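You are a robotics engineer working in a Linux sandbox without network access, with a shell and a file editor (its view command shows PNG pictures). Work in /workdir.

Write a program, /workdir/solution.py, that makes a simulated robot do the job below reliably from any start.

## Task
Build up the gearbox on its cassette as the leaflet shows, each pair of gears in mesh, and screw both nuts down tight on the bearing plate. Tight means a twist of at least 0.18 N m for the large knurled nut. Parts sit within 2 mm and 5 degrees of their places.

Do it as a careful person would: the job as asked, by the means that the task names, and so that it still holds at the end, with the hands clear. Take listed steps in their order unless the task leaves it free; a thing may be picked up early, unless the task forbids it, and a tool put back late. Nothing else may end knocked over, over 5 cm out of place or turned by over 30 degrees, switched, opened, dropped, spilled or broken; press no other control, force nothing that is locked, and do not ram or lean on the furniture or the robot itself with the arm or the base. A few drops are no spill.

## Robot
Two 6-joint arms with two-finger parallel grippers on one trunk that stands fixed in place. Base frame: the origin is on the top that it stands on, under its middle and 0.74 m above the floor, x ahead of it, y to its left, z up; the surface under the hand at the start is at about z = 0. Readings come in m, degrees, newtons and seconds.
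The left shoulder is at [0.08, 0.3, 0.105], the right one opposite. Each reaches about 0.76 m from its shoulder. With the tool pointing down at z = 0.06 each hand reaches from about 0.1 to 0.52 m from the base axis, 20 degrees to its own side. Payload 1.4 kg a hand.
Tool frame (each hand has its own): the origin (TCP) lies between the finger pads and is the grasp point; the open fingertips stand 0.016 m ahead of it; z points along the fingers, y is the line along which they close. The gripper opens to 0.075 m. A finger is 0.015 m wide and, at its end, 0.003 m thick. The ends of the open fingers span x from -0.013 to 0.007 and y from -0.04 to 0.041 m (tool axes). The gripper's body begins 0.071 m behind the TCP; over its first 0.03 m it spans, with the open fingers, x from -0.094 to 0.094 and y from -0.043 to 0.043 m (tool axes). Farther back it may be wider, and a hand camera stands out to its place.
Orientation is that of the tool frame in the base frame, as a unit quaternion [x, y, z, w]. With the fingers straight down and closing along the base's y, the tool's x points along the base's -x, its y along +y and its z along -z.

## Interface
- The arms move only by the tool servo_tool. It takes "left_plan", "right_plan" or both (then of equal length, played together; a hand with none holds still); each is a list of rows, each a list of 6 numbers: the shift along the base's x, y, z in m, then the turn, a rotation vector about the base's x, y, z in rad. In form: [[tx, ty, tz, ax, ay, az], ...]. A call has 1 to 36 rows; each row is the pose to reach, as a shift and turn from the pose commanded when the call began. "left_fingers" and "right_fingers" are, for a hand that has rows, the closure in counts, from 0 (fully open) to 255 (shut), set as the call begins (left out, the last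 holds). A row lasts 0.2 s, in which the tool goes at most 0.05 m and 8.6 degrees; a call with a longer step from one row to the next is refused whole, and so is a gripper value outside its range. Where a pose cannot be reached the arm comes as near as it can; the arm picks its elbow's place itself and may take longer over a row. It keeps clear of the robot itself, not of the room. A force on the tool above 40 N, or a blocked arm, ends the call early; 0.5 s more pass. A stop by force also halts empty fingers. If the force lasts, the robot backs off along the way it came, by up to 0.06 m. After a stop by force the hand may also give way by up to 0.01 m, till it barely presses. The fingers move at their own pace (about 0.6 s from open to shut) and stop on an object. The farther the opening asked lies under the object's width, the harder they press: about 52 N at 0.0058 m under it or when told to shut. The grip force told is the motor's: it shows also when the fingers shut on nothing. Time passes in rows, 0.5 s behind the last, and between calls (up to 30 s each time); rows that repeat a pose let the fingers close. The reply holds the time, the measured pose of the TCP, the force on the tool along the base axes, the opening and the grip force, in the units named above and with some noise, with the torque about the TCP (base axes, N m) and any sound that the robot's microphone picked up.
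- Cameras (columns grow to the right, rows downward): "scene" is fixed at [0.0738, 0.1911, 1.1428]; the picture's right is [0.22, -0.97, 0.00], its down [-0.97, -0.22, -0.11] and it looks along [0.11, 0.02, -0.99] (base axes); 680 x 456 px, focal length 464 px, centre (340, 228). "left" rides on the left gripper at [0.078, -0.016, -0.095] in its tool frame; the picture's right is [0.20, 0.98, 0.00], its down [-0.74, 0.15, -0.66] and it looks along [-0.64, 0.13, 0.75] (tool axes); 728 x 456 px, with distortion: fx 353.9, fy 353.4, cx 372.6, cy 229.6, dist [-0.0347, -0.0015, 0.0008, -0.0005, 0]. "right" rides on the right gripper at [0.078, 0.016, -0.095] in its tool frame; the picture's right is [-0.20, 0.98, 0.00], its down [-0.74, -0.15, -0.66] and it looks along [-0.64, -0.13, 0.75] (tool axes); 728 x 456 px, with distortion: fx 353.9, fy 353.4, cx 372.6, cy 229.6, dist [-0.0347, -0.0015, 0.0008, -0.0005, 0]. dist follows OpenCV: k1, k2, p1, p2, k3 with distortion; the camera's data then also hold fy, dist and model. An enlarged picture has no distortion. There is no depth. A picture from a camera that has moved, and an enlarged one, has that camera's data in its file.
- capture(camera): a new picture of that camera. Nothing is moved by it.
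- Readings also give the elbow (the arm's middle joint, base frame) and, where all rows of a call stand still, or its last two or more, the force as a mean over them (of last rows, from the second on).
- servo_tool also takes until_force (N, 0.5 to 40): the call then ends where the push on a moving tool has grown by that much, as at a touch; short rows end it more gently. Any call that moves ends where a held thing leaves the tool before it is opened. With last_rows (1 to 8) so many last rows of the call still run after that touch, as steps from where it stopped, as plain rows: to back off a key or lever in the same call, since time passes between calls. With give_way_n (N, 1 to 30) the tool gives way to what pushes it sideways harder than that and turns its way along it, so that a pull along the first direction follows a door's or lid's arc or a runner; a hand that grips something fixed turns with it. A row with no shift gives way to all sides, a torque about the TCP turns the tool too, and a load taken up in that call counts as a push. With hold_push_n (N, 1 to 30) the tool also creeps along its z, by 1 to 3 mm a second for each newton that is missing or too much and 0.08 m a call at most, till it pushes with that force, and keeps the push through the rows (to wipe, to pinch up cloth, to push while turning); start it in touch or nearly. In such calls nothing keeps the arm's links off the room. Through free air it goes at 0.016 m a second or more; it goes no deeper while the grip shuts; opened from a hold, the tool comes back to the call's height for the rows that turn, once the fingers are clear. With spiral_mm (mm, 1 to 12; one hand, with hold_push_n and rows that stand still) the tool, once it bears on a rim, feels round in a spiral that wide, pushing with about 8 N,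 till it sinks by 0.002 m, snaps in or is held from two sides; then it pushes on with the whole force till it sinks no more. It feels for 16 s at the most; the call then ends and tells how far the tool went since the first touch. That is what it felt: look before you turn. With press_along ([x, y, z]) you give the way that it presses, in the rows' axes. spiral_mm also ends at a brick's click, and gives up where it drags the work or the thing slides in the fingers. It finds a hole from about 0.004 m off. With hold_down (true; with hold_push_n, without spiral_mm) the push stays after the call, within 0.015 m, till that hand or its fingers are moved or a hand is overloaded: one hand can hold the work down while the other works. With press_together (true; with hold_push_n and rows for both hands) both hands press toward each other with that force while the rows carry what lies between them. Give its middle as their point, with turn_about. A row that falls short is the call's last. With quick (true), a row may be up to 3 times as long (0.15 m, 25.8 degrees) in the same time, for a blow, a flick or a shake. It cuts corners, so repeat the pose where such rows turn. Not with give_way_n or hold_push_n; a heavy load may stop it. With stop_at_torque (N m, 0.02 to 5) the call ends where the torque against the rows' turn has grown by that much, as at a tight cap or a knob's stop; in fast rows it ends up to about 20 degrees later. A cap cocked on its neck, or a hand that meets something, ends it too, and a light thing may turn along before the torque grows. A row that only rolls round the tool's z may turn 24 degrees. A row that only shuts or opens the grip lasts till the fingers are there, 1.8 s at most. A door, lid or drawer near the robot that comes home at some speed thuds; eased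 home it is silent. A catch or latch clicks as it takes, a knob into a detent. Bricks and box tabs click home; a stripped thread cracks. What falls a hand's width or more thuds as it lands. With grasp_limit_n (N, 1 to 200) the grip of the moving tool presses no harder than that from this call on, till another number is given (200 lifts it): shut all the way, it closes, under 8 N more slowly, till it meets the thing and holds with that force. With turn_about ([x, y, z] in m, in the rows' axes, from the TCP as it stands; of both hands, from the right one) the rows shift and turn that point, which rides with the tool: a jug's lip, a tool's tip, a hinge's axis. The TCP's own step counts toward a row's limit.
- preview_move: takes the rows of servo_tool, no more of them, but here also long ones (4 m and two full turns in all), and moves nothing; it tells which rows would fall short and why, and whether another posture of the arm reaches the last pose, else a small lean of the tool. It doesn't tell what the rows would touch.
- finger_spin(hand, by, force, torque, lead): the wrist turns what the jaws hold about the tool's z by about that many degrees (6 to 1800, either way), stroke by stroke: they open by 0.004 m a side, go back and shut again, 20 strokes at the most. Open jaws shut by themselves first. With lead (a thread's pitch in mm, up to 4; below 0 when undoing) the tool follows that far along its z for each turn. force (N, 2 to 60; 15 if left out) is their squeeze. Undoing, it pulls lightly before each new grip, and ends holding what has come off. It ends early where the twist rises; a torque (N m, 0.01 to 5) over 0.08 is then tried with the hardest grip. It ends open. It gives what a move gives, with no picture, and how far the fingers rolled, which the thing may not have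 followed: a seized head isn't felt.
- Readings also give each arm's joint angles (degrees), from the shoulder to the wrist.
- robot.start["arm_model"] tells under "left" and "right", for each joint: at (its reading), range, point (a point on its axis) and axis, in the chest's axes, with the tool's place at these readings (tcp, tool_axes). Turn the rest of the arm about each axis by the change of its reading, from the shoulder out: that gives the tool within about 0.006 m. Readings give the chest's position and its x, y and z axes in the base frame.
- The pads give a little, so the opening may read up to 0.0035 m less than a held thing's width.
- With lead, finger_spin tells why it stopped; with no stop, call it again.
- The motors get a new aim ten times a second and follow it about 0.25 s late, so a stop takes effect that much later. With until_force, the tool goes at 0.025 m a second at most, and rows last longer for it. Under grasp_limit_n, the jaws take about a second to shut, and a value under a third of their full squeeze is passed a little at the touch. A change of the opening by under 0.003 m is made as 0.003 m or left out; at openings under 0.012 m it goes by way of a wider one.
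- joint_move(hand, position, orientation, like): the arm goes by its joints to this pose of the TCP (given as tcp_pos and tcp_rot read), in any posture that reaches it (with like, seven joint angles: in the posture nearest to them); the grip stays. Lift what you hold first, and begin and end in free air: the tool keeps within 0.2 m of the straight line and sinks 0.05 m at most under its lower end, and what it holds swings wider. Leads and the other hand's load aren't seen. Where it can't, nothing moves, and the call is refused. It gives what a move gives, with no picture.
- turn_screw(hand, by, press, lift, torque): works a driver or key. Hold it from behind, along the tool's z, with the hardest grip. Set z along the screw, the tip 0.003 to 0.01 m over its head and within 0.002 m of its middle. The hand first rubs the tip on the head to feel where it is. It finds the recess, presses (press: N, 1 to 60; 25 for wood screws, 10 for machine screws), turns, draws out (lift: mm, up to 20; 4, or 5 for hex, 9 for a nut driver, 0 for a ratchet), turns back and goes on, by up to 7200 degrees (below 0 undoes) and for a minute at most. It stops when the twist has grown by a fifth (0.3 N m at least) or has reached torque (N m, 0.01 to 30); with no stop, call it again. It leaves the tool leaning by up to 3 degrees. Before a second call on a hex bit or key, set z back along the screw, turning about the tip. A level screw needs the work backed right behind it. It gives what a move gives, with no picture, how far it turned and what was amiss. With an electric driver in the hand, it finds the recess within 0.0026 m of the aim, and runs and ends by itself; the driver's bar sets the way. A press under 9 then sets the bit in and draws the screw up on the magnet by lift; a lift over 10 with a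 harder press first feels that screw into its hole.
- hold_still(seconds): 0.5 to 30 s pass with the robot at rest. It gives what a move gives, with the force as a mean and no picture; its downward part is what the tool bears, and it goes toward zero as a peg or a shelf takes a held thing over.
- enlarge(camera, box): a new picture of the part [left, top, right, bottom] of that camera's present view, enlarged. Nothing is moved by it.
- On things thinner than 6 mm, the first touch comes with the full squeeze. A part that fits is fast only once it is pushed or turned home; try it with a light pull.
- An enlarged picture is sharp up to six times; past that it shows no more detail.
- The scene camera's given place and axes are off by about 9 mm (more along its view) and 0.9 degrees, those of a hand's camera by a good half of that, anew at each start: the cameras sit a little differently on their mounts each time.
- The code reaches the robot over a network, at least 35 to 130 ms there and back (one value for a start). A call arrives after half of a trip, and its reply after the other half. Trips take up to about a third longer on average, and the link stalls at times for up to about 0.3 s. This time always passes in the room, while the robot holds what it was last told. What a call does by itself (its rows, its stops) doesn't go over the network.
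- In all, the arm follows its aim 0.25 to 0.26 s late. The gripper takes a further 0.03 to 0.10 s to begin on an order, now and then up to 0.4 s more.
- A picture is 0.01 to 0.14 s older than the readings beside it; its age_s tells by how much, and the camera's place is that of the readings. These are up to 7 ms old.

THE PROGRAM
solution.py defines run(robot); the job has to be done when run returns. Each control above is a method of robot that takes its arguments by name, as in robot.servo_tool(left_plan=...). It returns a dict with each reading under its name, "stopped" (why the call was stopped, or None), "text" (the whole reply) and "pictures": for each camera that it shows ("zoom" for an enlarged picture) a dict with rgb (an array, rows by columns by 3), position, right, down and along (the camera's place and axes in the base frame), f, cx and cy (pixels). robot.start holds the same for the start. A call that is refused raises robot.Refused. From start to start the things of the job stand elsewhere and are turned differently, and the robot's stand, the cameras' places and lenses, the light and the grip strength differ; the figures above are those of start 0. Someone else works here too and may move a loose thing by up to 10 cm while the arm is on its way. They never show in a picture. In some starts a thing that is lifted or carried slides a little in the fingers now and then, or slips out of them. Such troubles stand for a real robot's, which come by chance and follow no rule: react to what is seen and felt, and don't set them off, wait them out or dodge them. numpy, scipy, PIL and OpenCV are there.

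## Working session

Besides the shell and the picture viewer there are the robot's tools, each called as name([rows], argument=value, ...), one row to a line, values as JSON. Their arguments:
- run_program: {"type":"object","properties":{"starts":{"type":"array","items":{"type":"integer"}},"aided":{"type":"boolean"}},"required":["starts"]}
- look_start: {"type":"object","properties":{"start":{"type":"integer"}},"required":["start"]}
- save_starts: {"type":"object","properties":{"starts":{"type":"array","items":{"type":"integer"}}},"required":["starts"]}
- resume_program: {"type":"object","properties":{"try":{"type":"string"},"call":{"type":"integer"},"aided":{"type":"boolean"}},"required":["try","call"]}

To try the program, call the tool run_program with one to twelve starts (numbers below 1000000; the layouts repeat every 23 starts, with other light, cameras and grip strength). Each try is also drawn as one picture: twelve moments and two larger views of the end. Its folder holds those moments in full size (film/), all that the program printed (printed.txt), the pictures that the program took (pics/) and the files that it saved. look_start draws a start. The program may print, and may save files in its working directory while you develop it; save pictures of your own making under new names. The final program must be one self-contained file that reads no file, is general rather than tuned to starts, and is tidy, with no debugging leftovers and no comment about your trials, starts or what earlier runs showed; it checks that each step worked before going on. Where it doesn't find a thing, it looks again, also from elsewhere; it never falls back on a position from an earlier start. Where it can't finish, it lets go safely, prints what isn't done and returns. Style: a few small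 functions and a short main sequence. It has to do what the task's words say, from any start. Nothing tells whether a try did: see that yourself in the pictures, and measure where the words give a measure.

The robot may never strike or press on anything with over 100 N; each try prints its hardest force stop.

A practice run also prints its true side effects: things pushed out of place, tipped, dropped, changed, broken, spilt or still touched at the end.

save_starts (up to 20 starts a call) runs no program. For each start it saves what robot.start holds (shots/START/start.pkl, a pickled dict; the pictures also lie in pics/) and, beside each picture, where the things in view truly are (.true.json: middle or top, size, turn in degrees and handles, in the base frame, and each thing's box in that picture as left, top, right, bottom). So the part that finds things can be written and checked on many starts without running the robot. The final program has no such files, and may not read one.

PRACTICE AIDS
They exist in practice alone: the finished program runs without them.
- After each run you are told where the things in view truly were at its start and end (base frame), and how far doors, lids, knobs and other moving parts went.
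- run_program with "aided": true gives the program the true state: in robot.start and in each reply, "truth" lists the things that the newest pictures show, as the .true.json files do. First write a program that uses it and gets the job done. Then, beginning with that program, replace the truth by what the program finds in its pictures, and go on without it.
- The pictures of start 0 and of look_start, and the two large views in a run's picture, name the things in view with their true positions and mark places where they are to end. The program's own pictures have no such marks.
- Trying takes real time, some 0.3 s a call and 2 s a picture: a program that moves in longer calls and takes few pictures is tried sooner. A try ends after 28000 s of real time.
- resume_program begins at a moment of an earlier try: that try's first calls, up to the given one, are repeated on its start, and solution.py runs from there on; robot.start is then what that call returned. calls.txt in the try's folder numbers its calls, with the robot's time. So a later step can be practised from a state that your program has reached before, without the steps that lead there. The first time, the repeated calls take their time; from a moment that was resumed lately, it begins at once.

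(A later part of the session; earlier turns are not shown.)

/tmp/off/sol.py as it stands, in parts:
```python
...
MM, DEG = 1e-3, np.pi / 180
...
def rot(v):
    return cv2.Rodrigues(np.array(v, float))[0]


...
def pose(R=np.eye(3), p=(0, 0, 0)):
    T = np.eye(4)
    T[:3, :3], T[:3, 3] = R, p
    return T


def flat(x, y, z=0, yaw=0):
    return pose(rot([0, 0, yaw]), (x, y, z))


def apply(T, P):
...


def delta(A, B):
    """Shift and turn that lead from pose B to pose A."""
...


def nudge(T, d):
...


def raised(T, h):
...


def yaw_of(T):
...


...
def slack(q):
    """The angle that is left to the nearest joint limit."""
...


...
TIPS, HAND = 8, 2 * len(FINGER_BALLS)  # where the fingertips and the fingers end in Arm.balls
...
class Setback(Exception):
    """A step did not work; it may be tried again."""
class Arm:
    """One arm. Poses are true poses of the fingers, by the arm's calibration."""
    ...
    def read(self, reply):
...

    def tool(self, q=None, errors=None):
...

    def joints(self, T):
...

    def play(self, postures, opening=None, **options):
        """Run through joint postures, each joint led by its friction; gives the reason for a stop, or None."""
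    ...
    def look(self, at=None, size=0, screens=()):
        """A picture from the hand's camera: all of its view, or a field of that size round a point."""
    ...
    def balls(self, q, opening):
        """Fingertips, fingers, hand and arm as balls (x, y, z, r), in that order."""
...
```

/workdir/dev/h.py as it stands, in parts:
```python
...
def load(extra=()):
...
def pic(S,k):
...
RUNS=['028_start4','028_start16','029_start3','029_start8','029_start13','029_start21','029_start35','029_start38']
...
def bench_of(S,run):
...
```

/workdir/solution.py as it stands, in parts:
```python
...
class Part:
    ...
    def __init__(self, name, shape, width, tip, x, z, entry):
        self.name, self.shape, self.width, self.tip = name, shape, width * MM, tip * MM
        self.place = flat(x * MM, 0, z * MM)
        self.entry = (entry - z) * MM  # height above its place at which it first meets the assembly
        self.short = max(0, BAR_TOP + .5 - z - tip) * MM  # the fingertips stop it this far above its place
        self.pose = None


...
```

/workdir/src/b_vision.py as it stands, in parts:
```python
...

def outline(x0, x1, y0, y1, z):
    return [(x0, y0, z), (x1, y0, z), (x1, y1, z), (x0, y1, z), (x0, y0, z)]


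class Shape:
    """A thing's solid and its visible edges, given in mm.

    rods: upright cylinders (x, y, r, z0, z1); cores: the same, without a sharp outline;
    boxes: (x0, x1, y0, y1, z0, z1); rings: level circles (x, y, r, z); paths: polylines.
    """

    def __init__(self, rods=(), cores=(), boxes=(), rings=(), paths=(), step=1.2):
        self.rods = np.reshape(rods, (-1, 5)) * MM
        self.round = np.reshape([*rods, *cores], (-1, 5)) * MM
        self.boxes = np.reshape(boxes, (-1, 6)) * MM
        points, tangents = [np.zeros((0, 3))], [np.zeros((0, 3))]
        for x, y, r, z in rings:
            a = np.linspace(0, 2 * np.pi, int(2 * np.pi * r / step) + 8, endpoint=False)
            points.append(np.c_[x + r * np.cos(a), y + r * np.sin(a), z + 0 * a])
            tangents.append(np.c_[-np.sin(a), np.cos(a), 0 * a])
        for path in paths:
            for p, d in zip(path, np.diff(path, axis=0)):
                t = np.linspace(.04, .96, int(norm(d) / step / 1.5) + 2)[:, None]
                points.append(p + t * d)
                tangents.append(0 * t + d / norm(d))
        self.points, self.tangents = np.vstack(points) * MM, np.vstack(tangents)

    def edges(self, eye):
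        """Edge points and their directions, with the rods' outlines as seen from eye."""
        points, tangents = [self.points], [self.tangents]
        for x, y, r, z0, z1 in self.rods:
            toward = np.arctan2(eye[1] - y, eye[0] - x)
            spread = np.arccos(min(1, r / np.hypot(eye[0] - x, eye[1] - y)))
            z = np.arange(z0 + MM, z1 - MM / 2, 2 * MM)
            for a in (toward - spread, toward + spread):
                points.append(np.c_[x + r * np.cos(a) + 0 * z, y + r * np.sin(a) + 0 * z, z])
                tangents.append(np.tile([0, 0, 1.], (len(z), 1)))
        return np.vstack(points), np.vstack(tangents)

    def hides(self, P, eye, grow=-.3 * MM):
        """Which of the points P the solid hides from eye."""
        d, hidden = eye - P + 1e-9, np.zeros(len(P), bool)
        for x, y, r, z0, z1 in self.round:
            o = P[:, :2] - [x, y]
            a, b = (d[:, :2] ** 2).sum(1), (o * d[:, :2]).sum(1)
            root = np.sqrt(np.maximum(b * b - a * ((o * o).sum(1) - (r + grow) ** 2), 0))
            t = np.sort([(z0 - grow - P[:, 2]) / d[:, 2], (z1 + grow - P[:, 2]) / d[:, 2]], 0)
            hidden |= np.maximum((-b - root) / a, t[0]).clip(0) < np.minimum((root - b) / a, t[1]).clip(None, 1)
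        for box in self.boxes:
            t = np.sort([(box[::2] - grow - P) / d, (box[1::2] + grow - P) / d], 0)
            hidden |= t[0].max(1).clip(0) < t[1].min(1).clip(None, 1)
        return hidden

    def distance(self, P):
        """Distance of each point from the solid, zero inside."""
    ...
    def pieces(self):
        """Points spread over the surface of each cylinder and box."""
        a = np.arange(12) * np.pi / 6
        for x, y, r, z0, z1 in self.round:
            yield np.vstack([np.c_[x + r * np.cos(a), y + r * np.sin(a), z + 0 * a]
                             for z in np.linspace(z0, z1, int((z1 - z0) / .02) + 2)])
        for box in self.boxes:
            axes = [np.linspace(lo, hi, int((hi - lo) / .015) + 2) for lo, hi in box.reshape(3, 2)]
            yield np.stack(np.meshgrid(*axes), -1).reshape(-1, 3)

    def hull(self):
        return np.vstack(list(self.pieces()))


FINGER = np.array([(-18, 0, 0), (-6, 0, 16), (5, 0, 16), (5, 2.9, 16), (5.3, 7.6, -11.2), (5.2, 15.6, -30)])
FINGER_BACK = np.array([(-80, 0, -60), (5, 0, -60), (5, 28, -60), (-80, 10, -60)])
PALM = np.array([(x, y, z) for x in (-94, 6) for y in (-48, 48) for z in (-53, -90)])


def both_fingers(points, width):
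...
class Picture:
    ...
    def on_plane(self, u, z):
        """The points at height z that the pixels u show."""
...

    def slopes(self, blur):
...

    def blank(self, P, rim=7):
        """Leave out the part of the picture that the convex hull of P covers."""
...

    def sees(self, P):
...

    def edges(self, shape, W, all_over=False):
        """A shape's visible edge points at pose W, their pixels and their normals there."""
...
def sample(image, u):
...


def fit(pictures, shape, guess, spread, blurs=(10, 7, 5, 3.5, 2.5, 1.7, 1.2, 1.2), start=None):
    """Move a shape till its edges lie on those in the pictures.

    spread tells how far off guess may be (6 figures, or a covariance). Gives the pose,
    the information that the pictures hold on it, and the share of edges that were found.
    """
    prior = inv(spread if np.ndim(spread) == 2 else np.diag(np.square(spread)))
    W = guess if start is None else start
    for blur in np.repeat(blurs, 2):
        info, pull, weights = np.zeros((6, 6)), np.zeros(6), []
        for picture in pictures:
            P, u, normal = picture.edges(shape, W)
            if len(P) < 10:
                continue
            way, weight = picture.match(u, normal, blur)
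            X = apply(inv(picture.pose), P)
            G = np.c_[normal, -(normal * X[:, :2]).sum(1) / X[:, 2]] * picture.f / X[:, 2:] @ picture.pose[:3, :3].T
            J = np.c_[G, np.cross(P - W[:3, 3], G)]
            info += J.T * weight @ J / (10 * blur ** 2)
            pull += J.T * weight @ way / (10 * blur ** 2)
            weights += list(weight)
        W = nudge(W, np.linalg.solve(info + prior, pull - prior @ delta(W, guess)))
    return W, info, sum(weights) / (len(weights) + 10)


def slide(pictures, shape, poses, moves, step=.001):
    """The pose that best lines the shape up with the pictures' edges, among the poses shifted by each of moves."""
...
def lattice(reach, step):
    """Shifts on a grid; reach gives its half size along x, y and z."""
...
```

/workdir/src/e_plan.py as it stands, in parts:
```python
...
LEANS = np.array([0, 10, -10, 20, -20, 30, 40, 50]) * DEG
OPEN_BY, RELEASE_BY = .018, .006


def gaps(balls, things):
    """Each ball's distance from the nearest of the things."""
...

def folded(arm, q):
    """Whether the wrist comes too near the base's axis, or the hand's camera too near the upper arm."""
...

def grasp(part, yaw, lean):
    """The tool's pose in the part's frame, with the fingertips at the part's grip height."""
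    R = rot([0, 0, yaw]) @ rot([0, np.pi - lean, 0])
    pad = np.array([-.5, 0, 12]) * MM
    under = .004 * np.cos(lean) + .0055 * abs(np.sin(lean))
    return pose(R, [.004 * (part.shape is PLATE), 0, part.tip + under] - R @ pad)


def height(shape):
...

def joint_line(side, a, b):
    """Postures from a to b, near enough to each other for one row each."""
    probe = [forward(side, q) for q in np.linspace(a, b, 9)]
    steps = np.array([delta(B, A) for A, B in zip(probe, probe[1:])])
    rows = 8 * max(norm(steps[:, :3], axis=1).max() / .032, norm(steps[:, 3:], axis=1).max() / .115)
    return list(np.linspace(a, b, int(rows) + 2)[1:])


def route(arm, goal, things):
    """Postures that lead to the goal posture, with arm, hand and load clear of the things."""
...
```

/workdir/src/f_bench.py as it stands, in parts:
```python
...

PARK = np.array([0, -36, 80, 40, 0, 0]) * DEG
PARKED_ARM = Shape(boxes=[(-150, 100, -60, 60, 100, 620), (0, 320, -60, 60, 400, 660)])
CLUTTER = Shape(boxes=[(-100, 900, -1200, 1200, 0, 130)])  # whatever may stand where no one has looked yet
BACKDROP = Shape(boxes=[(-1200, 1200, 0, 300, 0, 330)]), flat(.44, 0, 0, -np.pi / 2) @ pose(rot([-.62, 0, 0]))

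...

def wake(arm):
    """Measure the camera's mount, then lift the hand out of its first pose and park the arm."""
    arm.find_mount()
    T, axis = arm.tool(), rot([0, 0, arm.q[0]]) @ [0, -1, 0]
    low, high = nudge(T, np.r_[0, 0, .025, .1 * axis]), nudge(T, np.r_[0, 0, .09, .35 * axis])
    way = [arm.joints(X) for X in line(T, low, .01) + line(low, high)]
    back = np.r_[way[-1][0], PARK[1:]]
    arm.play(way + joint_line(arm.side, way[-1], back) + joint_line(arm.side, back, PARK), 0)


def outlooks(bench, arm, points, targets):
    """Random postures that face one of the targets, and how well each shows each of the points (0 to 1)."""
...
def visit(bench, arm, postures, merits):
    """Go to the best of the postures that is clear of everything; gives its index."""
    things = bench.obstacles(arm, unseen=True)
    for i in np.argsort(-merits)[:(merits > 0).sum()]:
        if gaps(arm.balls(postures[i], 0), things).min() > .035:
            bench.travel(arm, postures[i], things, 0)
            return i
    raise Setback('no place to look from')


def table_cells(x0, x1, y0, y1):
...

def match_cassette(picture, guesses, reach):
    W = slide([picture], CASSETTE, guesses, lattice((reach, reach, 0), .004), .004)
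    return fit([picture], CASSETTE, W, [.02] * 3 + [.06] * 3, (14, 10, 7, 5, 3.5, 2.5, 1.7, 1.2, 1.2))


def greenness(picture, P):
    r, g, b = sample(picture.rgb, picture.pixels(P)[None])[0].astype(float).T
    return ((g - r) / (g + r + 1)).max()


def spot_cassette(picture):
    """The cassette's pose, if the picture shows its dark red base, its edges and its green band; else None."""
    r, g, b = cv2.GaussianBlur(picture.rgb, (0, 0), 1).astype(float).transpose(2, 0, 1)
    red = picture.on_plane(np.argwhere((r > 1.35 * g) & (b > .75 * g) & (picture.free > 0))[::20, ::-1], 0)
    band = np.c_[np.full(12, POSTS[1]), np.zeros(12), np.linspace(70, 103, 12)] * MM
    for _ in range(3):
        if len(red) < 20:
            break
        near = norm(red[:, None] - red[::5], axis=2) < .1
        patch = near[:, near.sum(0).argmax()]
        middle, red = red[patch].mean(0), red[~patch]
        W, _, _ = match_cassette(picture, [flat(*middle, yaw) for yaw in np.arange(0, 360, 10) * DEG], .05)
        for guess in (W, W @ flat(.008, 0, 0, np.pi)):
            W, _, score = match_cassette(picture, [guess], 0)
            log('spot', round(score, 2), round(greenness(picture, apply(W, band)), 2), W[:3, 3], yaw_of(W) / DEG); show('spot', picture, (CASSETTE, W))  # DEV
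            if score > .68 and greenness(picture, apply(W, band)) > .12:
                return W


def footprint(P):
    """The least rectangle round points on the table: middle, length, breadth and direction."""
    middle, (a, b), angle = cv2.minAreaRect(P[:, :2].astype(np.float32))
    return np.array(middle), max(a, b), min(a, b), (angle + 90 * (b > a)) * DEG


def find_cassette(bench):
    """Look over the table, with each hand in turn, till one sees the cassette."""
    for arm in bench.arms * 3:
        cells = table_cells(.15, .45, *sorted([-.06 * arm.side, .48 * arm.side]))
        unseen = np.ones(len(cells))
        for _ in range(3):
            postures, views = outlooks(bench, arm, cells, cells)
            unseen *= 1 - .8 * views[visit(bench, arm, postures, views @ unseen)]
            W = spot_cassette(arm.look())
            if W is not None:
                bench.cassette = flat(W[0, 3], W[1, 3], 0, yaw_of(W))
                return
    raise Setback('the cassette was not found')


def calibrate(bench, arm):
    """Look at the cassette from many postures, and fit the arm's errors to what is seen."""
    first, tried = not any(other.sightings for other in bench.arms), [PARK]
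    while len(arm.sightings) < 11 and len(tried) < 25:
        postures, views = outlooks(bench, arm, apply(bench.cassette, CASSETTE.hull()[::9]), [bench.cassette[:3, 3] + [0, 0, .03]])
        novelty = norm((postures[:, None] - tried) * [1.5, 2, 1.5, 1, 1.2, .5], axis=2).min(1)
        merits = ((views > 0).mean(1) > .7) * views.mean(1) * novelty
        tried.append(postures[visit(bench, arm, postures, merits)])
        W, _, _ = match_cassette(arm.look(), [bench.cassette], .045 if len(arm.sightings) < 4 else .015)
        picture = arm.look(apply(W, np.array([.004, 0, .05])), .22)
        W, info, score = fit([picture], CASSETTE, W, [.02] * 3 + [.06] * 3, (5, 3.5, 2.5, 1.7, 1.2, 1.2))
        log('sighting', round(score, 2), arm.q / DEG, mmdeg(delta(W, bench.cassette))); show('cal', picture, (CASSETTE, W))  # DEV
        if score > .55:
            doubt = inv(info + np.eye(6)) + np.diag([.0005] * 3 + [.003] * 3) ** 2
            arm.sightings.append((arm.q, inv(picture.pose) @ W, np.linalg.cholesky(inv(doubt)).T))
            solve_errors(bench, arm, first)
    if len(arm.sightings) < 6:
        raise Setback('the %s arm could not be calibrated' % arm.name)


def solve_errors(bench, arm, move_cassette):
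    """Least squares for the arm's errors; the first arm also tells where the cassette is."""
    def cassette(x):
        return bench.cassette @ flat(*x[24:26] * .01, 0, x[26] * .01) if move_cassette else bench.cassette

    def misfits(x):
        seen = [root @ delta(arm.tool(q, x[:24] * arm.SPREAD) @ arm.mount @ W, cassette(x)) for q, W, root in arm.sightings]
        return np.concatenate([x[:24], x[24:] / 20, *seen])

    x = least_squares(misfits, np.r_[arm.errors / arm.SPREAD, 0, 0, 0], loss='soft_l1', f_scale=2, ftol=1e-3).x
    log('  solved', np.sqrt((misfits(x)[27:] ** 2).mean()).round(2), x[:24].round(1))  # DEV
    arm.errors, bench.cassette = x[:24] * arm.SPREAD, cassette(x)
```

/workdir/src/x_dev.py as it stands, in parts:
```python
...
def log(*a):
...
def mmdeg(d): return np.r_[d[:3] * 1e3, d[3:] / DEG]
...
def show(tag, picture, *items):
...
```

```bash
cd /workdir; python3 - <<'EOF'
p='src/b_vision.py'; s=open(p).read()
a=s.index('def outline'); b=s.index('    def edges(self, eye)')
s=s[:a]+'''def outline(x0, x1, y0, y1, z):
    return [(x0, y0, z), (x1, y0, z), (x1, y1, z), (x0, y1, z), (x0, y0, z)]


def circle(x, y, r, z, count):
    a = np.arange(count) * 2 * np.pi / count
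    return np.c_[x + r * np.cos(a), y + r * np.sin(a), z + 0 * a]


class Shape:
    """A thing's solid, its visible edges and its colours, given in mm.

    rods: upright cylinders (x, y, r, z0, z1); cores: the same, without a sharp outline;
    boxes: (x0, x1, y0, y1, z0, z1); rings: level circles (x, y, r, z); paths: polylines;
    marks: circles, each with its colour; rests: the poses in which it can lie on the table.
    """

    def __init__(self, rods=(), cores=(), boxes=(), rings=(), paths=(), step=1.2, marks=(), rests=(np.eye(4),)):
        self.rods = np.reshape(rods, (-1, 5)) * MM
        self.round = np.reshape([*rods, *cores], (-1, 5)) * MM
        self.boxes = np.reshape(boxes, (-1, 6)) * MM
        self.marks, self.rests = [(circle(*ring, 16) * MM, colour) for ring, colour in marks], rests
        points, tangents = [np.zeros((0, 3))], [np.zeros((0, 3))]
        for ring in rings:
            points.append(circle(*ring, int(2 * np.pi * ring[2] / step) + 8))
            tangents.append(np.cross([0, 0, 1], circle(0, 0, 1, 0, len(points[-1]))))
        for path in paths:
            for p, d in zip(path, np.diff(path, axis=0)):
                t = np.linspace(.04, .96, int(norm(d) / step / 1.5) + 2)[:, None]
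                points.append(p + t * d)
                tangents.append(0 * t + d / norm(d))
        self.points, self.tangents = np.vstack(points) * MM, np.vstack(tangents)

    def joined(self, other, shift):
        """This shape together with another one that is shifted."""
        both, (x, y, z) = Shape(), shift
        moves = dict(rods=[x, y, 0, z, z], round=[x, y, 0, z, z], boxes=[x, x, y, y, z, z], points=shift, tangents=0)
        for name, move in moves.items():
            setattr(both, name, np.vstack([getattr(self, name), getattr(other, name) + move]))
        return both

'''+s[b:]
s=s.replace('''        a = np.arange(12) * np.pi / 6
        for x, y, r, z0, z1 in self.round:
            yield np.vstack([np.c_[x + r * np.cos(a), y + r * np.sin(a), z + 0 * a]
                             for z in np.linspace(z0, z1, int((z1 - z0) / .02) + 2)])
''','''        for x, y, r, z0, z1 in self.round:
            yield np.vstack([circle(x, y, r, z, 12) for z in np.linspace(z0, z1, int((z1 - z0) / .02) + 2)])
''')
s=s.replace('''        return np.vstack(list(self.pieces()))
''','''        return np.vstack(list(self.pieces()))

    def middle(self):
        return (self.hull().min(0) + self.hull().max(0)) / 2

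    def size(self):
        return np.ptp(self.hull(), axis=0)
''')
open(p,'w').write(s)
EOF
cat > src/c_parts.py <<'EOF'
from b_vision import *


# ---------------------------------------------------------------- the things of the job (mm)
# The cassette's frame lies on the table between the seats, with x toward the green post.

SEAT = {'input': -23, 'output': 23}
POSTS, POST_TOP, STUD_TOP, PITCH = (-66, 74), 107, 126.5, 1.25
BASE_TOP, SEAT_FLOOR, BAR_TOP, SHAFT_FOOT, SHAFT_TOP = 9, 18, 23.5, 8.7, 118

# Colours as logarithms against the table's: red over green, blue over green, brightness.
COLOUR = dict(white=(-.15, .28, .3), yellow=(0, -.85, .35), red=(.85, .23, -.65), blue=(-.55, .9, -.25),
              green=(-1, -.25, .1), orange=(.55, 0, -.35), brass=(0, -.4, 0), dark=(0, .1, -.9), wood=(0, -.05, -.1))


def on_its_side(foot_height, slope):
    return pose(rot([0, (90 + slope) * DEG, 0]), (-.0545, 0, foot_height * MM))


CASSETTE = Shape(
    rods=[rod for x in POSTS for rod in ((x, 0, 8.9, BAR_TOP, POST_TOP), (x, 0, 3.85, POST_TOP, 125))],
    boxes=[(-92, 100, -50, 50, 2.4, BASE_TOP), (-79, 87, -26, 26, BASE_TOP, BAR_TOP)],
    rings=[(x, 0, r, z) for x in POSTS for r, z in ((8.9, BAR_TOP), (8.9, POST_TOP), (2.9, STUD_TOP))]
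    + [(x, 0, 17.2, BAR_TOP) for x in SEAT.values()] + [(x, y, 7.2, 9.5) for x in (-80, 88) for y in (-39, 39)],
    paths=[outline(-92, 100, -50, 50, 2.4), outline(-80.3, 88.3, -27.2, 27.2, BASE_TOP),
           outline(-79, 87, -26, 26, BAR_TOP)],
    step=1.6)
BEARING = Shape(
    rods=[(0, 0, 16, 0, 9.6)], rings=[(0, 0, 15.9, 9.5), (0, 0, 13.27, 10), (0, 0, 8.5, 10), (0, 0, 5.9, 10)],
    step=.7, marks=[((0, 0, 11, 10), 'orange')])
INPUT_SHAFT = Shape(
    rods=[(0, 0, 5.9, 1.5, 19), (0, 0, 11.1, 31, 40.5), (0, 0, 7.4, 40.5, 96.3), (0, 0, 5.9, 96.3, 107.5)],
    cores=[(0, 0, 15, 19, 29)],
    rings=[(0, 0, r, z) for r, z in ((5.9, 1.5), (11.1, 35), (11.1, 40.5), (7.4, 40.5), (7.4, 96.3), (5.9, 97.8), (4.4, 109))],
    marks=[((0, 0, 7.4, 70), 'dark'), ((0, 0, 11.1, 38), 'white')], rests=[flat(0, 0, .003), on_its_side(18.4, 6.7)])
OUTPUT_SHAFT = Shape(
    rods=[(0, 0, 10.7, 19, 22), (0, 0, 8.4, 22, 96.4), (0, 0, 5.9, 96.4, 107.5)], cores=[(0, 0, 5.9, 0, 19)],
    rings=[(0, 0, r, z) for r, z in ((10.7, 19), (10.7, 22), (8.4, 22), (8.4, 96.4), (5.9, 97.8), (4.4, 109))],
    marks=[((0, 0, 8.4, 70), 'wood')], rests=[flat(0, 0, .005), on_its_side(11.4, 1.8)])
PLATE = Shape(
    boxes=[(-80, 88, -20, 20, 0, 12)],
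    rings=[(x, 0, r, 12) for x in SEAT.values() for r in (6.1, 9.4)] + [(x, 0, 4.3, 12) for x in POSTS],
    paths=[outline(-80, 88, -20, 20, 12)] + [[(x, -20, 12), (x, 20, 12)] for x in (44, 56)],
    marks=[((50, 0, 4, 12), 'green')])
NUT = Shape(
    rods=[(0, 0, 11.7, 2, 15)], cores=[(0, 0, 13, 0, 2)], rings=[(0, 0, 11.7, 15), (0, 0, 4.5, 15), (0, 0, 13, 0)],
    step=.7, marks=[((0, 0, 8, 15), 'brass')])
BLOCK = Shape(boxes=[(-52, 52, -22, 22, 0, 24)], paths=[outline(-52, 52, -22, 22, z) for z in (0, 24)],
              marks=[((0, 0, 10, 24), 'wood')])
LEAFLET = Shape(boxes=[(-220, 220, -4, 8, 0, 330)], step=4,
                paths=[[(-210, 0, 250), (-210, 0, 0), (210, 0, 0), (210, 0, 250)]])
LEANING = pose(rot([-.62, 0, 0]))  # as a leaflet stands
STAND = Shape(cores=[(0, 0, 50, 0, 1200)] + [(60, y, *size) for y in (-300, 300) for size in ((40, 0, 60), (70, 60, 140))],
              boxes=[(20, 96, y - 102, y + 102, 0, 20) for y in (-300, 300)])
TABLE = Shape(boxes=[(-2000, 2000, -2000, 2000, -500, 0)])


def gear_shape(teeth, hub, bore, colour):
    return Shape(rods=[(0, 0, hub, 9, 18.6)], cores=[(0, 0, teeth + 2, 0, 9)], step=.7,
                 rings=[(0, 0, teeth - 2.5, 9), (0, 0, hub, 18.5), (0, 0, bore, 19)], marks=[((0, 0, hub - 2.5, 19), colour)])


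class Part:
    """A part: its shape, how wide and how low the fingers take it, and its place on the cassette."""

    def __init__(self, name, shape, width, tip, x, z, entry):
        self.name, self.shape, self.width, self.tip = name, shape, width * MM, tip * MM
        self.place = flat(x * MM, 0, z * MM)
        self.entry = (entry - z) * MM  # height above its place at which it first meets the assembly
        self.short = max(0, BAR_TOP + .5 - z - tip) * MM  # the fingertips stop it this far above its place
        self.pose = None


def parts_in_order():
    parts = [Part('bearing', BEARING, 32, 3.5, x, SEAT_FLOOR, BAR_TOP) for x in SEAT.values()]
    parts += [Part('input shaft', INPUT_SHAFT, 15, 76, SEAT['input'], SHAFT_FOOT, 28),
              Part('output shaft', OUTPUT_SHAFT, 17, 76, SEAT['output'], SHAFT_FOOT, 28)]
    for colour, pinion, z in (('white', 13, 30.5), ('yellow', 17, 49.5), ('red', 21, 68.5), ('blue', 24, 87.5)):
        parts.append(Part(colour + ' output gear', gear_shape(46 - pinion, 14.2, 8.95, colour), 28.4, 11,
                          SEAT['output'], z, SHAFT_TOP))
        if colour != 'white':
            parts.append(Part(colour + ' input gear', gear_shape(pinion, 12.65, 7.95, colour), 25.3, 11,
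                              SEAT['input'], z, SHAFT_TOP))
    parts.append(Part('plate', PLATE, 40, 2.5, 0, POST_TOP, STUD_TOP))
    return parts + [Part('nut', NUT, 23.4, 4, x, POST_TOP + 12, STUD_TOP) for x in POSTS]
EOF
python3 - <<'EOF'
p='/workdir/src/e_plan.py'; s=open(p).read()
a=s.index('def grasp'); b=s.index('def joint_line')
s=s[:a]+'''def spun(W, yaw):
    return W @ flat(0, 0, 0, yaw)


def grasp(part, lean, yaw=0):
    """The tool's pose in the part's frame, with the fingertips at the part's grip height."""
    R = rot([0, 0, yaw]) @ rot([0, np.pi - lean, 0])
    pad = np.array([-.5, 0, 12]) * MM
    under = .004 * np.cos(lean) + .0055 * abs(np.sin(lean))
    return pose(R, [part.shape.middle()[0], 0, part.tip + under] - R @ pad)


def free_yaws(shape, W):
    """The turns about its own axis under which a part at W is as good to grasp."""
    return [0] if len(shape.boxes) else [0, np.pi] if W[2, 2] < .9 else np.arange(0, 360, 8) * DEG


class Stop:
    """Where the hand comes straight down to, with a part or for it, and the room that it needs there."""

    def __init__(self, part, W, opening, placed=False):
        clear = part.shape.size()[2] * W[2, 2] - part.tip + .012
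        self.pose, self.opening, self.placed = W, part.width + opening, placed
        self.lift = max(.035, clear, (part.entry + .012) * placed)
        self.swing = [-MESH_TWIST, MESH_TWIST] * (placed and 'gear' in part.name)
        self.yaws = free_yaws(part.shape, W)


def best_yaw(arm, part, stop, G, things):
    """The cheapest turn of a part at a stop under which the arm can reach the grasp G: (cost, yaw)."""
    ranked, best = [], (np.inf, None)
    for yaw in stop.yaws:
        postures = [arm.joints(raised(spun(stop.pose, yaw) @ G, h)) for h in (0, stop.lift)]
        room = min(map(slack, postures))
        if room > 2.5 * DEG and not any(folded(arm, q) for q in postures):
            ranked.append((.3 * abs(postures[0][5]) + max(0, 1 - room / (12 * DEG)), yaw, postures))
    for cost, yaw, postures in sorted(ranked, key=lambda entry: entry[0]):
        if cost > best[0]:
            break
        swung = [arm.joints(spun(stop.pose, yaw + turn) @ G) for turn in stop.swing]
        sweep = np.linspace(*(arm.balls(q, stop.opening) for q in postures), int(stop.lift / .012) + 2)
        free = gaps(np.array([*sweep, *(arm.balls(q, part.width) for q in swung)]), things)
        own = gaps(sweep[0, HAND:], [(part.shape, stop.pose)]).min()
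        tips, gap = free[:, :TIPS].min(), min(free[:, TIPS:].min(), own)
        if tips > -.001 and gap > .002 and all(slack(q) > DEG for q in swung):
            best = min(best, (cost + 3 * max(0, 1 - gap / .012) ** 2 + max(0, 1 - tips / .005), yaw))
    return best


def plan_carry(arm, part, start, end, things, leans=LEANS):
    """How the arm best takes a part from one stop to another: (cost, grasp, the part's yaw at the start)."""
    best = (np.inf, None, None)
    for lean in leans if start.pose[2, 2] > .9 else FLAT_LEANS:
        for G in [grasp(part, lean, yaw) for yaw in (0, np.pi)[:1 + len(part.shape.boxes)]]:
            cost = (lean / (25 * DEG)) ** 2 * (start.pose[2, 2] > .9)
            if cost < best[0]:
                take, yaw = best_yaw(arm, part, start, G, things)
                if cost + take < best[0]:
                    best = cheapest([best, (cost + take + best_yaw(arm, part, end, G, things)[0], G, yaw)])
    return best


def plan_stroke(arm, nut, W, things):
    """The widest clockwise stroke that the arm can give a nut at W: (cost, lean, first yaw, angle)."""
    options = [(np.inf, None, None, None)]
    for lean in LEANS:
        postures = [arm.joints(W @ grasp(nut, lean, yaw)) for yaw in np.arange(60) * 6 * DEG]
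        good = [slack(q) > 4 * DEG and not folded(arm, q) and gaps(arm.balls(q, .04), things)[TIPS:].min() > .003
                for q in postures]
        for first in range(60):
            steps = next((n for n in range(26) if not good[first - n]), 26) - 1
            if steps > 5:
                rolls = postures[first][5] + postures[first - steps][5]
                options.append((25 / steps + (lean / (40 * DEG)) ** 2 + .02 * abs(rolls), lean, first * 6 * DEG, steps * 6 * DEG))
    return cheapest(options)


'''+s[b:]
s=s.replace('''OPEN_BY, RELEASE_BY = .018, .006
''','''FLAT_LEANS = np.array([-45, -50, -55, -60, 55, 60, 65, 70, 75]) * DEG  # for a shaft that lies on its side
OPEN_BY, RELEASE_BY, MESH_TWIST = .018, .006, 8 * DEG


def cheapest(options):
    return min(options, key=lambda option: option[0])
''')
open(p,'w').write(s)

p='/workdir/src/f_bench.py'; s=open(p).read()
a=s.index('BACKDROP ='); b=s.index('def wake')
s=s[:a]+'''BACKDROP = Shape(boxes=[(-2400, 0, 0, 300, 0, 330)])  # where leaflets may stand


class Bench:
    """The two arms, and what they have seen."""

    def __init__(self, robot):
        self.arms, self.busy = [Arm(robot, 'left'), Arm(robot, 'right')], None
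        self.loose, self.assembly, self.cassette = parts_in_order(), CASSETTE, None
        self.furniture, self.span, self.surveyed = [], [], False
        self.dice = np.random.default_rng(0)

    def solids(self, without=None):
        """The shapes and poses of all that has been found."""
        found = [(part.shape, part.pose) for part in self.loose if part is not without]
        return [(shape, W) for shape, W in found + [(self.assembly, self.cassette)] + self.furniture if W is not None]

    def obstacles(self, arm, without=None, unseen=False):
        """All that an arm has to keep clear of; beyond the job's own things that may be anything."""
        unseen, span = unseen or not self.surveyed, self.span or [0]
        wall, beyond = min(-.38, min(span) - .13, span[0] - .45 if unseen else 0), max(span) + .045
        limits = Shape(boxes=[(-900, 900, -2000, wall / MM, 0, 2000), (150, 900, beyond / MM, 2000, 0, 50)])
        things = [(shape, np.eye(4)) for shape in [TABLE, STAND, limits] + [CLUTTER] * unseen]
        things += [(PARKED_ARM, flat(0, -.3 * arm.side)),
                   (BACKDROP, flat(.44, -1.2 if unseen else beyond + .03, 0, -np.pi / 2) @ LEANING)]
        return things + self.solids(without)

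    def record(self, shape, W):
        """Note where a thing of this shape has been seen."""
        twins = [part for part in self.loose if part.shape is shape]
        if twins:
            min(twins, key=lambda part: .02 if part.pose is None else norm(delta(part.pose, W)[:2])).pose = W
            self.span.append(W[1, 3])
        else:
            self.furniture = [thing for thing in self.furniture if norm(delta(thing[1], W)[:2]) > .03] + [(shape, W)]

    def add(self, part):
        """From now on the part belongs to the assembly."""
        self.loose.remove(part)
        self.assembly = self.assembly.joined(part.shape, part.place[:3, 3])

    def travel(self, arm, goal, opening=None):
        """Bring an arm to a posture, with the other one parked."""
        if self.busy not in (arm, None):
            self.park()
        self.busy, arm.trim = arm, np.zeros(6)
        if arm.play(route(arm, goal, self.obstacles(arm)) + [goal] * 2, opening):
            raise Setback('the %s arm was stopped on its way' % arm.name)

    def park(self):
        if self.busy:
            self.travel(self.busy, PARK)
        self.busy = None


'''+s[b:]
s=s.replace("bench.travel(arm, postures[i], things, 0)","bench.travel(arm, postures[i], 0)")
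a=s.index('def match_cassette'); b=s.index('def greenness')
s=s[:a]+'''def match_cassette(picture, shape, guesses, reach):
    W = slide([picture], shape, guesses, lattice((reach, reach, 0), .004), .004)
    return fit([picture], shape, W, [.02] * 3 + [.06] * 3, (14, 10, 7, 5, 3.5, 2.5, 1.7, 1.2, 1.2))


'''+s[b:]
s=s.replace("match_cassette(picture, [flat","match_cassette(picture, CASSETTE, [flat").replace("match_cassette(picture, [guess]","match_cassette(picture, CASSETTE, [guess]")
a=s.index('def footprint'); b=s.index('def find_cassette')
s=s[:a]+s[b:]
s=s.replace('''                bench.cassette = flat(W[0, 3], W[1, 3], 0, yaw_of(W))
''','''                bench.cassette, bench.span = flat(W[0, 3], W[1, 3], 0, yaw_of(W)), [W[1, 3]]
                bench.arms.sort(key=lambda arm: -arm.side * W[1, 3])
''')
s=s.replace('''till one sees the cassette."""''','''till one sees the cassette; the nearer arm comes first."""''')
a=s.index('def calibrate'); b=s.index('def solve_errors')
s=s[:a]+'''def calibrate(bench, arm):
    """Look at the cassette from many postures, and fit the arm's errors to what is seen."""
    tried, pictures = [PARK], []
    while len(arm.sightings) < SIGHTINGS:
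        if len(tried) > 25:
            raise Setback('the %s arm could not be calibrated' % arm.name)
        postures, views = outlooks(bench, arm, apply(bench.cassette, CASSETTE.hull()[::9]), [bench.cassette[:3, 3]])
        novelty = norm((postures[:, None] - tried) * [1.5, 2, 1.5, 1, 1.2, .5], axis=2).min(1)
        tried.append(postures[visit(bench, arm, postures, ((views > 0).mean(1) > .7) * views.mean(1) * novelty)])
        pictures.append((arm.q, arm.look()))
        W, _, _ = match_cassette(pictures[-1][1], bench.assembly, [bench.cassette], .05 if len(arm.sightings) < 4 else .016)
        picture = arm.look(apply(W, CASSETTE.middle()), .22)
        W, info, score = fit([picture], bench.assembly, W, [.02] * 3 + [.06] * 3)
        log('sighting', round(score, 2), arm.q / DEG, mmdeg(delta(W, bench.cassette))); score < .6 and show('cal', picture, (bench.assembly, W))  # DEV
        if score > .55:
            doubt = inv(info + np.eye(6)) + np.diag([.0005] * 3 + [.003] * 3) ** 2
            arm.sightings.append((arm.q, inv(picture.pose) @ W, np.linalg.cholesky(inv(doubt)).T))
            solve_errors(bench, arm, move_cassette=arm is bench.arms[0])
    for q, picture in pictures:
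        picture.pose = arm.tool(q) @ arm.mount
    return [picture for _, picture in pictures]


'''+s[b:]
s=s.replace("PARK = np.array","SIGHTINGS = 11\nPARK = np.array",1)
s=s.replace("; show('spot', picture, (CASSETTE, W))","")
open(p,'w').write(s)
p='/workdir/src/b_vision.py'; s=open(p).read()
s=s.replace("def fit(pictures, shape, guess, spread, blurs=(10, 7, 5, 3.5, 2.5, 1.7, 1.2, 1.2), start=None):","def fit(pictures, shape, guess, spread, blurs=(5, 3.5, 2.5, 1.7, 1.2, 1.2)):")
s=s.replace("    W = guess if start is None else start\n","    W = guess\n")
open(p,'w').write(s)
EOF
cat > src/g_find.py <<'EOF'
from f_bench import *


# ---------------------------------------------------------------- finding the parts

def find_leaflet(bench, pictures):
    guesses = [bench.cassette @ flat(0, .22, 0, yaw * DEG) @ LEANING for yaw in range(-6, 7, 2)]
    W = slide(pictures, LEAFLET, guesses, lattice((.04, .14, 0), .004), .004)
    W, _, score = fit(pictures, LEAFLET, W, [.01, .01, .001, .003, .01, .03], (5, 3.5, 2.5, 2))
    log('leaflet', score, W[:3, 3])  # DEV
    bench.furniture.append((LEAFLET, W) if score > .5 else (BACKDROP, guesses[3] @ flat(1.2, 0)))


def blobs(bench, picture):
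    """What stands out from the table and is not known yet, as rectangles on it: (pose, length and breadth)."""
    for shape, W in bench.solids() + [(STAND, np.eye(4))]:
        for piece in shape.pieces():
            picture.blank(apply(W, piece), 11)
    strong = (norm(np.dstack(picture.slopes(1)), axis=2) > .2) & (picture.free > 0)
    strong = cv2.morphologyEx(strong.astype(np.uint8), cv2.MORPH_CLOSE, np.ones((3, 3)))
    for patch in cv2.findContours(strong, cv2.RETR_EXTERNAL, cv2.CHAIN_APPROX_NONE)[0]:
        (x, y), sides, angle = cv2.minAreaRect(picture.on_plane(patch[:, 0], .01)[:, :2].astype(np.float32))
        if min(sides) > .015 and max(sides) < .3 and -.05 < x < .65 and abs(y - bench.cassette[1, 3]) < .55:
            yield flat(x, y, 0, (angle + 90 * (sides[1] > sides[0])) * DEG), np.sort(sides)[::-1]


def coloured(picture, shape, W):
    """Whether the shape's marks have their colours in the picture."""
    pixels = picture.rgb[picture.free > 0][::20] + 1.
    wood = pixels[(pixels[:, 0] > pixels[:, 1]) & (pixels[:, 1] > 1.1 * pixels[:, 2])]
    for P, colour in shape.marks:
        P = apply(W, P[~shape.hides(P, (inv(W) @ picture.pose)[:3, 3])])
        if not len(wood) or not len(P) or not picture.sees(P).any():
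            return False
        seen = sample(picture.rgb, picture.pixels(P[picture.sees(P)])[None])[0] + 1.
        r, g, b = np.log(np.median(seen, 0) / np.median(wood, 0))
        if (abs(np.subtract([r - g, b - g, g], COLOUR[colour])) > [.42, .65, .75]).any():
            return False
    return True


def locate(picture, shape, guesses, moves, step):
    """The likeliest pose of a loose thing among the shifted guesses, and a score from 0 to 1 for it."""
    W = slide([picture], shape, guesses, moves, step)
    turns = [0] if len(free_yaws(shape, W)) > 2 else np.arange(-6, 7, 2) * DEG
    if len(turns) > 1:
        W = slide([picture], shape, [nudge(W, [0, 0, 0, 0, 0, turn]) for turn in turns], lattice((.007, .007, 0), .001))
    W, _, score = fit([picture], shape, W, [.005, .005, .003, .005, .005, max(turns) + 1e-5], (7, 5, 3.5, 2.5, 1.7, 1.2, 1.2))
    in_view = len(picture.edges(shape, W)[0]) > .6 * len(picture.edges(shape, W, all_over=True)[0])
    return W, score * (in_view and coloured(picture, shape, W))


def identify(picture, shapes, rectangle, sides):
    """The things that a picture shows in a rectangle on the table, as shapes and poses."""
    options, found = [], []
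    for shape in shapes:
        for rest in shape.rests:
            size = np.ptp(apply(rest, shape.hull()), axis=0)[:2]
            if (sides > .6 * size).all():
                turns, step = ([0], .0015) if len(free_yaws(shape, rest)) > 2 else (np.arange(0, 360, 10) * DEG, .003)
                moves = lattice((*(sides - size).clip(0) / 2 + .009, 0), max(step, sides.prod() ** .5 / 100))
                guesses = [spun(rectangle, turn) @ rest for turn in turns]
                options.append((shape, *locate(picture, shape, guesses, moves @ rectangle[:3, :3].T, step)))
    for shape, W, score in sorted(options, key=lambda option: -option[2]):
        taken = [other.distance(apply(inv(V) @ W, shape.hull())).min() == 0 for other, V in found if other is not BLOCK]
        if score > .55 and not any(taken[:len(taken) * (shape is not BLOCK)]):
            found.append((shape, W))
            log('  identified', NAMES(shape), round(score, 2), W[:3, 3] * 1e3, round(W[2, 2], 2))  # DEV
    return found


def notice(bench, arm, more=()):
    """Take a closer look at all that the hand's camera shows and that is not known yet."""
    shapes = list(dict.fromkeys(part.shape for part in bench.loose)) + [BLOCK]
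    for rectangle, sides in [*blobs(bench, arm.look()), *more]:
        picture = arm.look(rectangle[:3, 3] + [0, 0, .01], sides[0] + .03, [(bench.assembly, bench.cassette)])
        for shape, W in identify(picture, shapes, rectangle, sides):
            bench.record(shape, W)


def look_at(arm, shape, W, screens=(), margin=.03):
    return arm.look(apply(W, shape.middle()), shape.size().max() + margin, screens)


def sight_assembly(bench, arm):
    """Where the assembly is as this hand sees it from here."""
    picture = arm.look(screens=[(arm.load[0].shape, arm.tool() @ arm.load[1])] if arm.load else [])
    W, _, score = fit([picture], bench.assembly, bench.cassette, [.003] * 3 + [.005] * 3, (10, 7, 5, 3.5, 2.5, 1.7, 1.2, 1.2))
    log('assembly', round(score, 2), mmdeg(delta(W, bench.cassette))); show('assembly', picture, (bench.assembly, W))  # DEV
    return W if score > .35 else bench.cassette


def check_seat(bench, arm, part):
    """Look whether a part is on the assembly; gives how far above its place it is, or None."""
    cassette = sight_assembly(bench, arm)
    goal = cassette @ part.place
    picture = look_at(arm, part.shape, goal, [(bench.assembly, cassette)])
    W = slide([picture], part.shape, [goal], lattice((0, 0, .006), .0005) + [0, 0, .005], .0005)
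    W, _, score = fit([picture], part.shape, W, [.0005, .0005, .003, .015, .015, .005])
    log('seat', part.name, round(score, 2), mmdeg(delta(W, goal))); show('seat', picture, (part.shape, W))  # DEV
    if score > .4:
        part.pose = bench.cassette @ inv(cassette) @ W
        return delta(W, goal)[2]


def search(bench, wanted, near=None):
    """Look over the table, first near a given point, till the wanted parts are found."""
    y = bench.cassette[1, 3]
    cells = table_cells(0, .56, y - .48, y + .48)
    interest = np.ones(len(cells)) if near is None else 1 / (1 + (norm((cells - near)[:, :2], axis=1) / .08) ** 3)
    for count, arm in enumerate([bench.arms[0]] * 12 + [bench.arms[1]] * 4 + [bench.arms[0]] * 6):
        if all(part.pose is not None for part in wanted):
            return
        calibrate(bench, arm)
        postures, views = outlooks(bench, arm, cells, bench.dice.choice(cells, 500, p=interest / interest.sum()))
        interest *= 1 - .85 * views[visit(bench, arm, postures, views @ interest)]
        log('view', count, arm.q / DEG)  # DEV
        cassette_in_view = arm.look().sees(bench.cassette[None, :3, 3]).all()
        if cassette_in_view and bench.surveyed:
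            check_seat(bench, arm, wanted[0])
        notice(bench, arm, [(bench.cassette, CASSETTE.size()[:2])] * (cassette_in_view and count > 3))
EOF
cat >> src/x_dev.py <<'EOF'
def NAMES(shape):
    for n in ('BEARING', 'INPUT_SHAFT', 'OUTPUT_SHAFT', 'PLATE', 'NUT', 'BLOCK'):
        if globals()[n] is shape: return n
    return shape.marks[0][1] + ('IN' if shape.round[0, 2] < .013 else 'OUT')
EOF
cat > dev/q9.py <<'EOF'
from h import *
S=load(); globals().update({k:v for k,v in vars(S).items() if k[0]!='_'})
def job(run):
    b,K,truth=bench_of(S,run); out=[]; shapes=list(dict.fromkeys(p.shape for p in b.loose))+[BLOCK]; t=time.time()
    S.log=lambda *a: out.append(a[1:]+(k['n'],))
    for k in K:
        if k['tag']!='blob': continue
        p=pic(S,k); p.screens=[(CASSETTE,b.cassette)]; middle,length,breadth,yaw=k['blob']
        identify(p,shapes,flat(*middle,0,yaw),np.array([length,breadth]))
    groups=[]
    for n,sc,p,up,i in out:
        for g in groups:
            if g[0]==n and norm(g[1][:2]-p[:2])<15: g[2].append(sc); g[3].append(p[2]); break
        else: groups.append((n,p,[sc],[p[2]],up,i))
    s='== %s %.0fs %d groups\n'%(run,time.time()-t,len(groups))
    for n,p,scs,zs,up,i in sorted(groups,key=lambda g:g[0]):
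        d,tn=min((norm(p[:2]/1e3-t['centre'][:2]),t['name']) for t in truth)
        ok=d<.02 and (n.lower().replace('_',' ') in tn or tn.split()[0]+tn.split()[-2][:-3].upper()==n)
        if not ok or max(scs)<.62 or max(map(abs,zs))>7: s+='  %s %s %s z%s up%s #%d near %s %.0f\n'%(n,p[:2].round(),np.array(scs),np.round(zs),up,i,tn,d*1e3)
    return s
from multiprocessing import Pool
cv2.setNumThreads(1)
print(*Pool(2).map(job,RUNS),sep='')
EOF
cd dev; time OMP_NUM_THREADS=1 python3 q9.py
```

```text
== 028_start4 42s 15 groups
  INPUT_SHAFT [288. 353.] [0.65 0.64] z[17. 22.] up-0.12 #61 near input shaft 55
  NUT [448. 148.] [0.58] z[0.] up1.0 #45 near large knurled nut 7
  blueOUT [ 400. -122.] [0.71 0.7  0.79] z[-1.  1. -7.] up1.0 #32 near blue banded output gear 9
  redIN [221. 462.] [0.8  0.76 0.72] z[-1. -0. -1.] up1.0 #59 near blue relay 99
== 028_start16 55s 16 groups
  BEARING [ 130. -470.] [0.82 0.77 0.72] z[4. 3. 3.] up1.0 #58 near large knurled nut 118
  BLOCK [ 310. -513.] [0.56] z[-2.] up1.0 #34 near bearing plate 22
  redOUT [ 196. -472.] [0.83 0.85] z[-2. -1.] up1.0 #56 near bearing plate 142
== 029_start3 49s 14 groups
  NUT [454.  14.] [0.56] z[2.] up1.0 #33 near large knurled nut 7
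  OUTPUT_SHAFT [366. 306.] [0.83 0.79] z[6. 8.] up1.0 #46 near output shaft 5
== 029_start8 60s 16 groups
  BLOCK [484. 329.] [0.77 0.83 0.74] z[2. 2. 1.] up1.0 #29 near output shaft 31
  BLOCK [397. -26.] [0.57] z[-0.] up1.0 #83 near bearing plate 13
== 029_start13 53s 17 groups
  BLOCK [269. 225.] [0.84] z[-1.] up1.0 #88 near ignition module 139
  BLOCK [326. 117.] [0.57] z[-4.] up1.0 #90 near ignition module 19
  redOUT [ 151. -386.] [0.87 0.85 0.85 0.85] z[-3. -2. -2. -2.] up1.0 #66 near white banded output gear 135
== 029_start21 68s 15 groups
  BLOCK [462.  -9.] [0.8] z[0.] up1.0 #57 near output shaft 36
== 029_start35 46s 15 groups
  OUTPUT_SHAFT [465. 313.] [0.67] z[7.] up1.0 #72 near output shaft 12
== 029_start38 46s 16 groups
  BLOCK [283. 638.] [0.59] z[-1.] up1.0 #44 near blue relay 32

real	3m49.490s
user	6m49.259s
sys	0m5.905s
```

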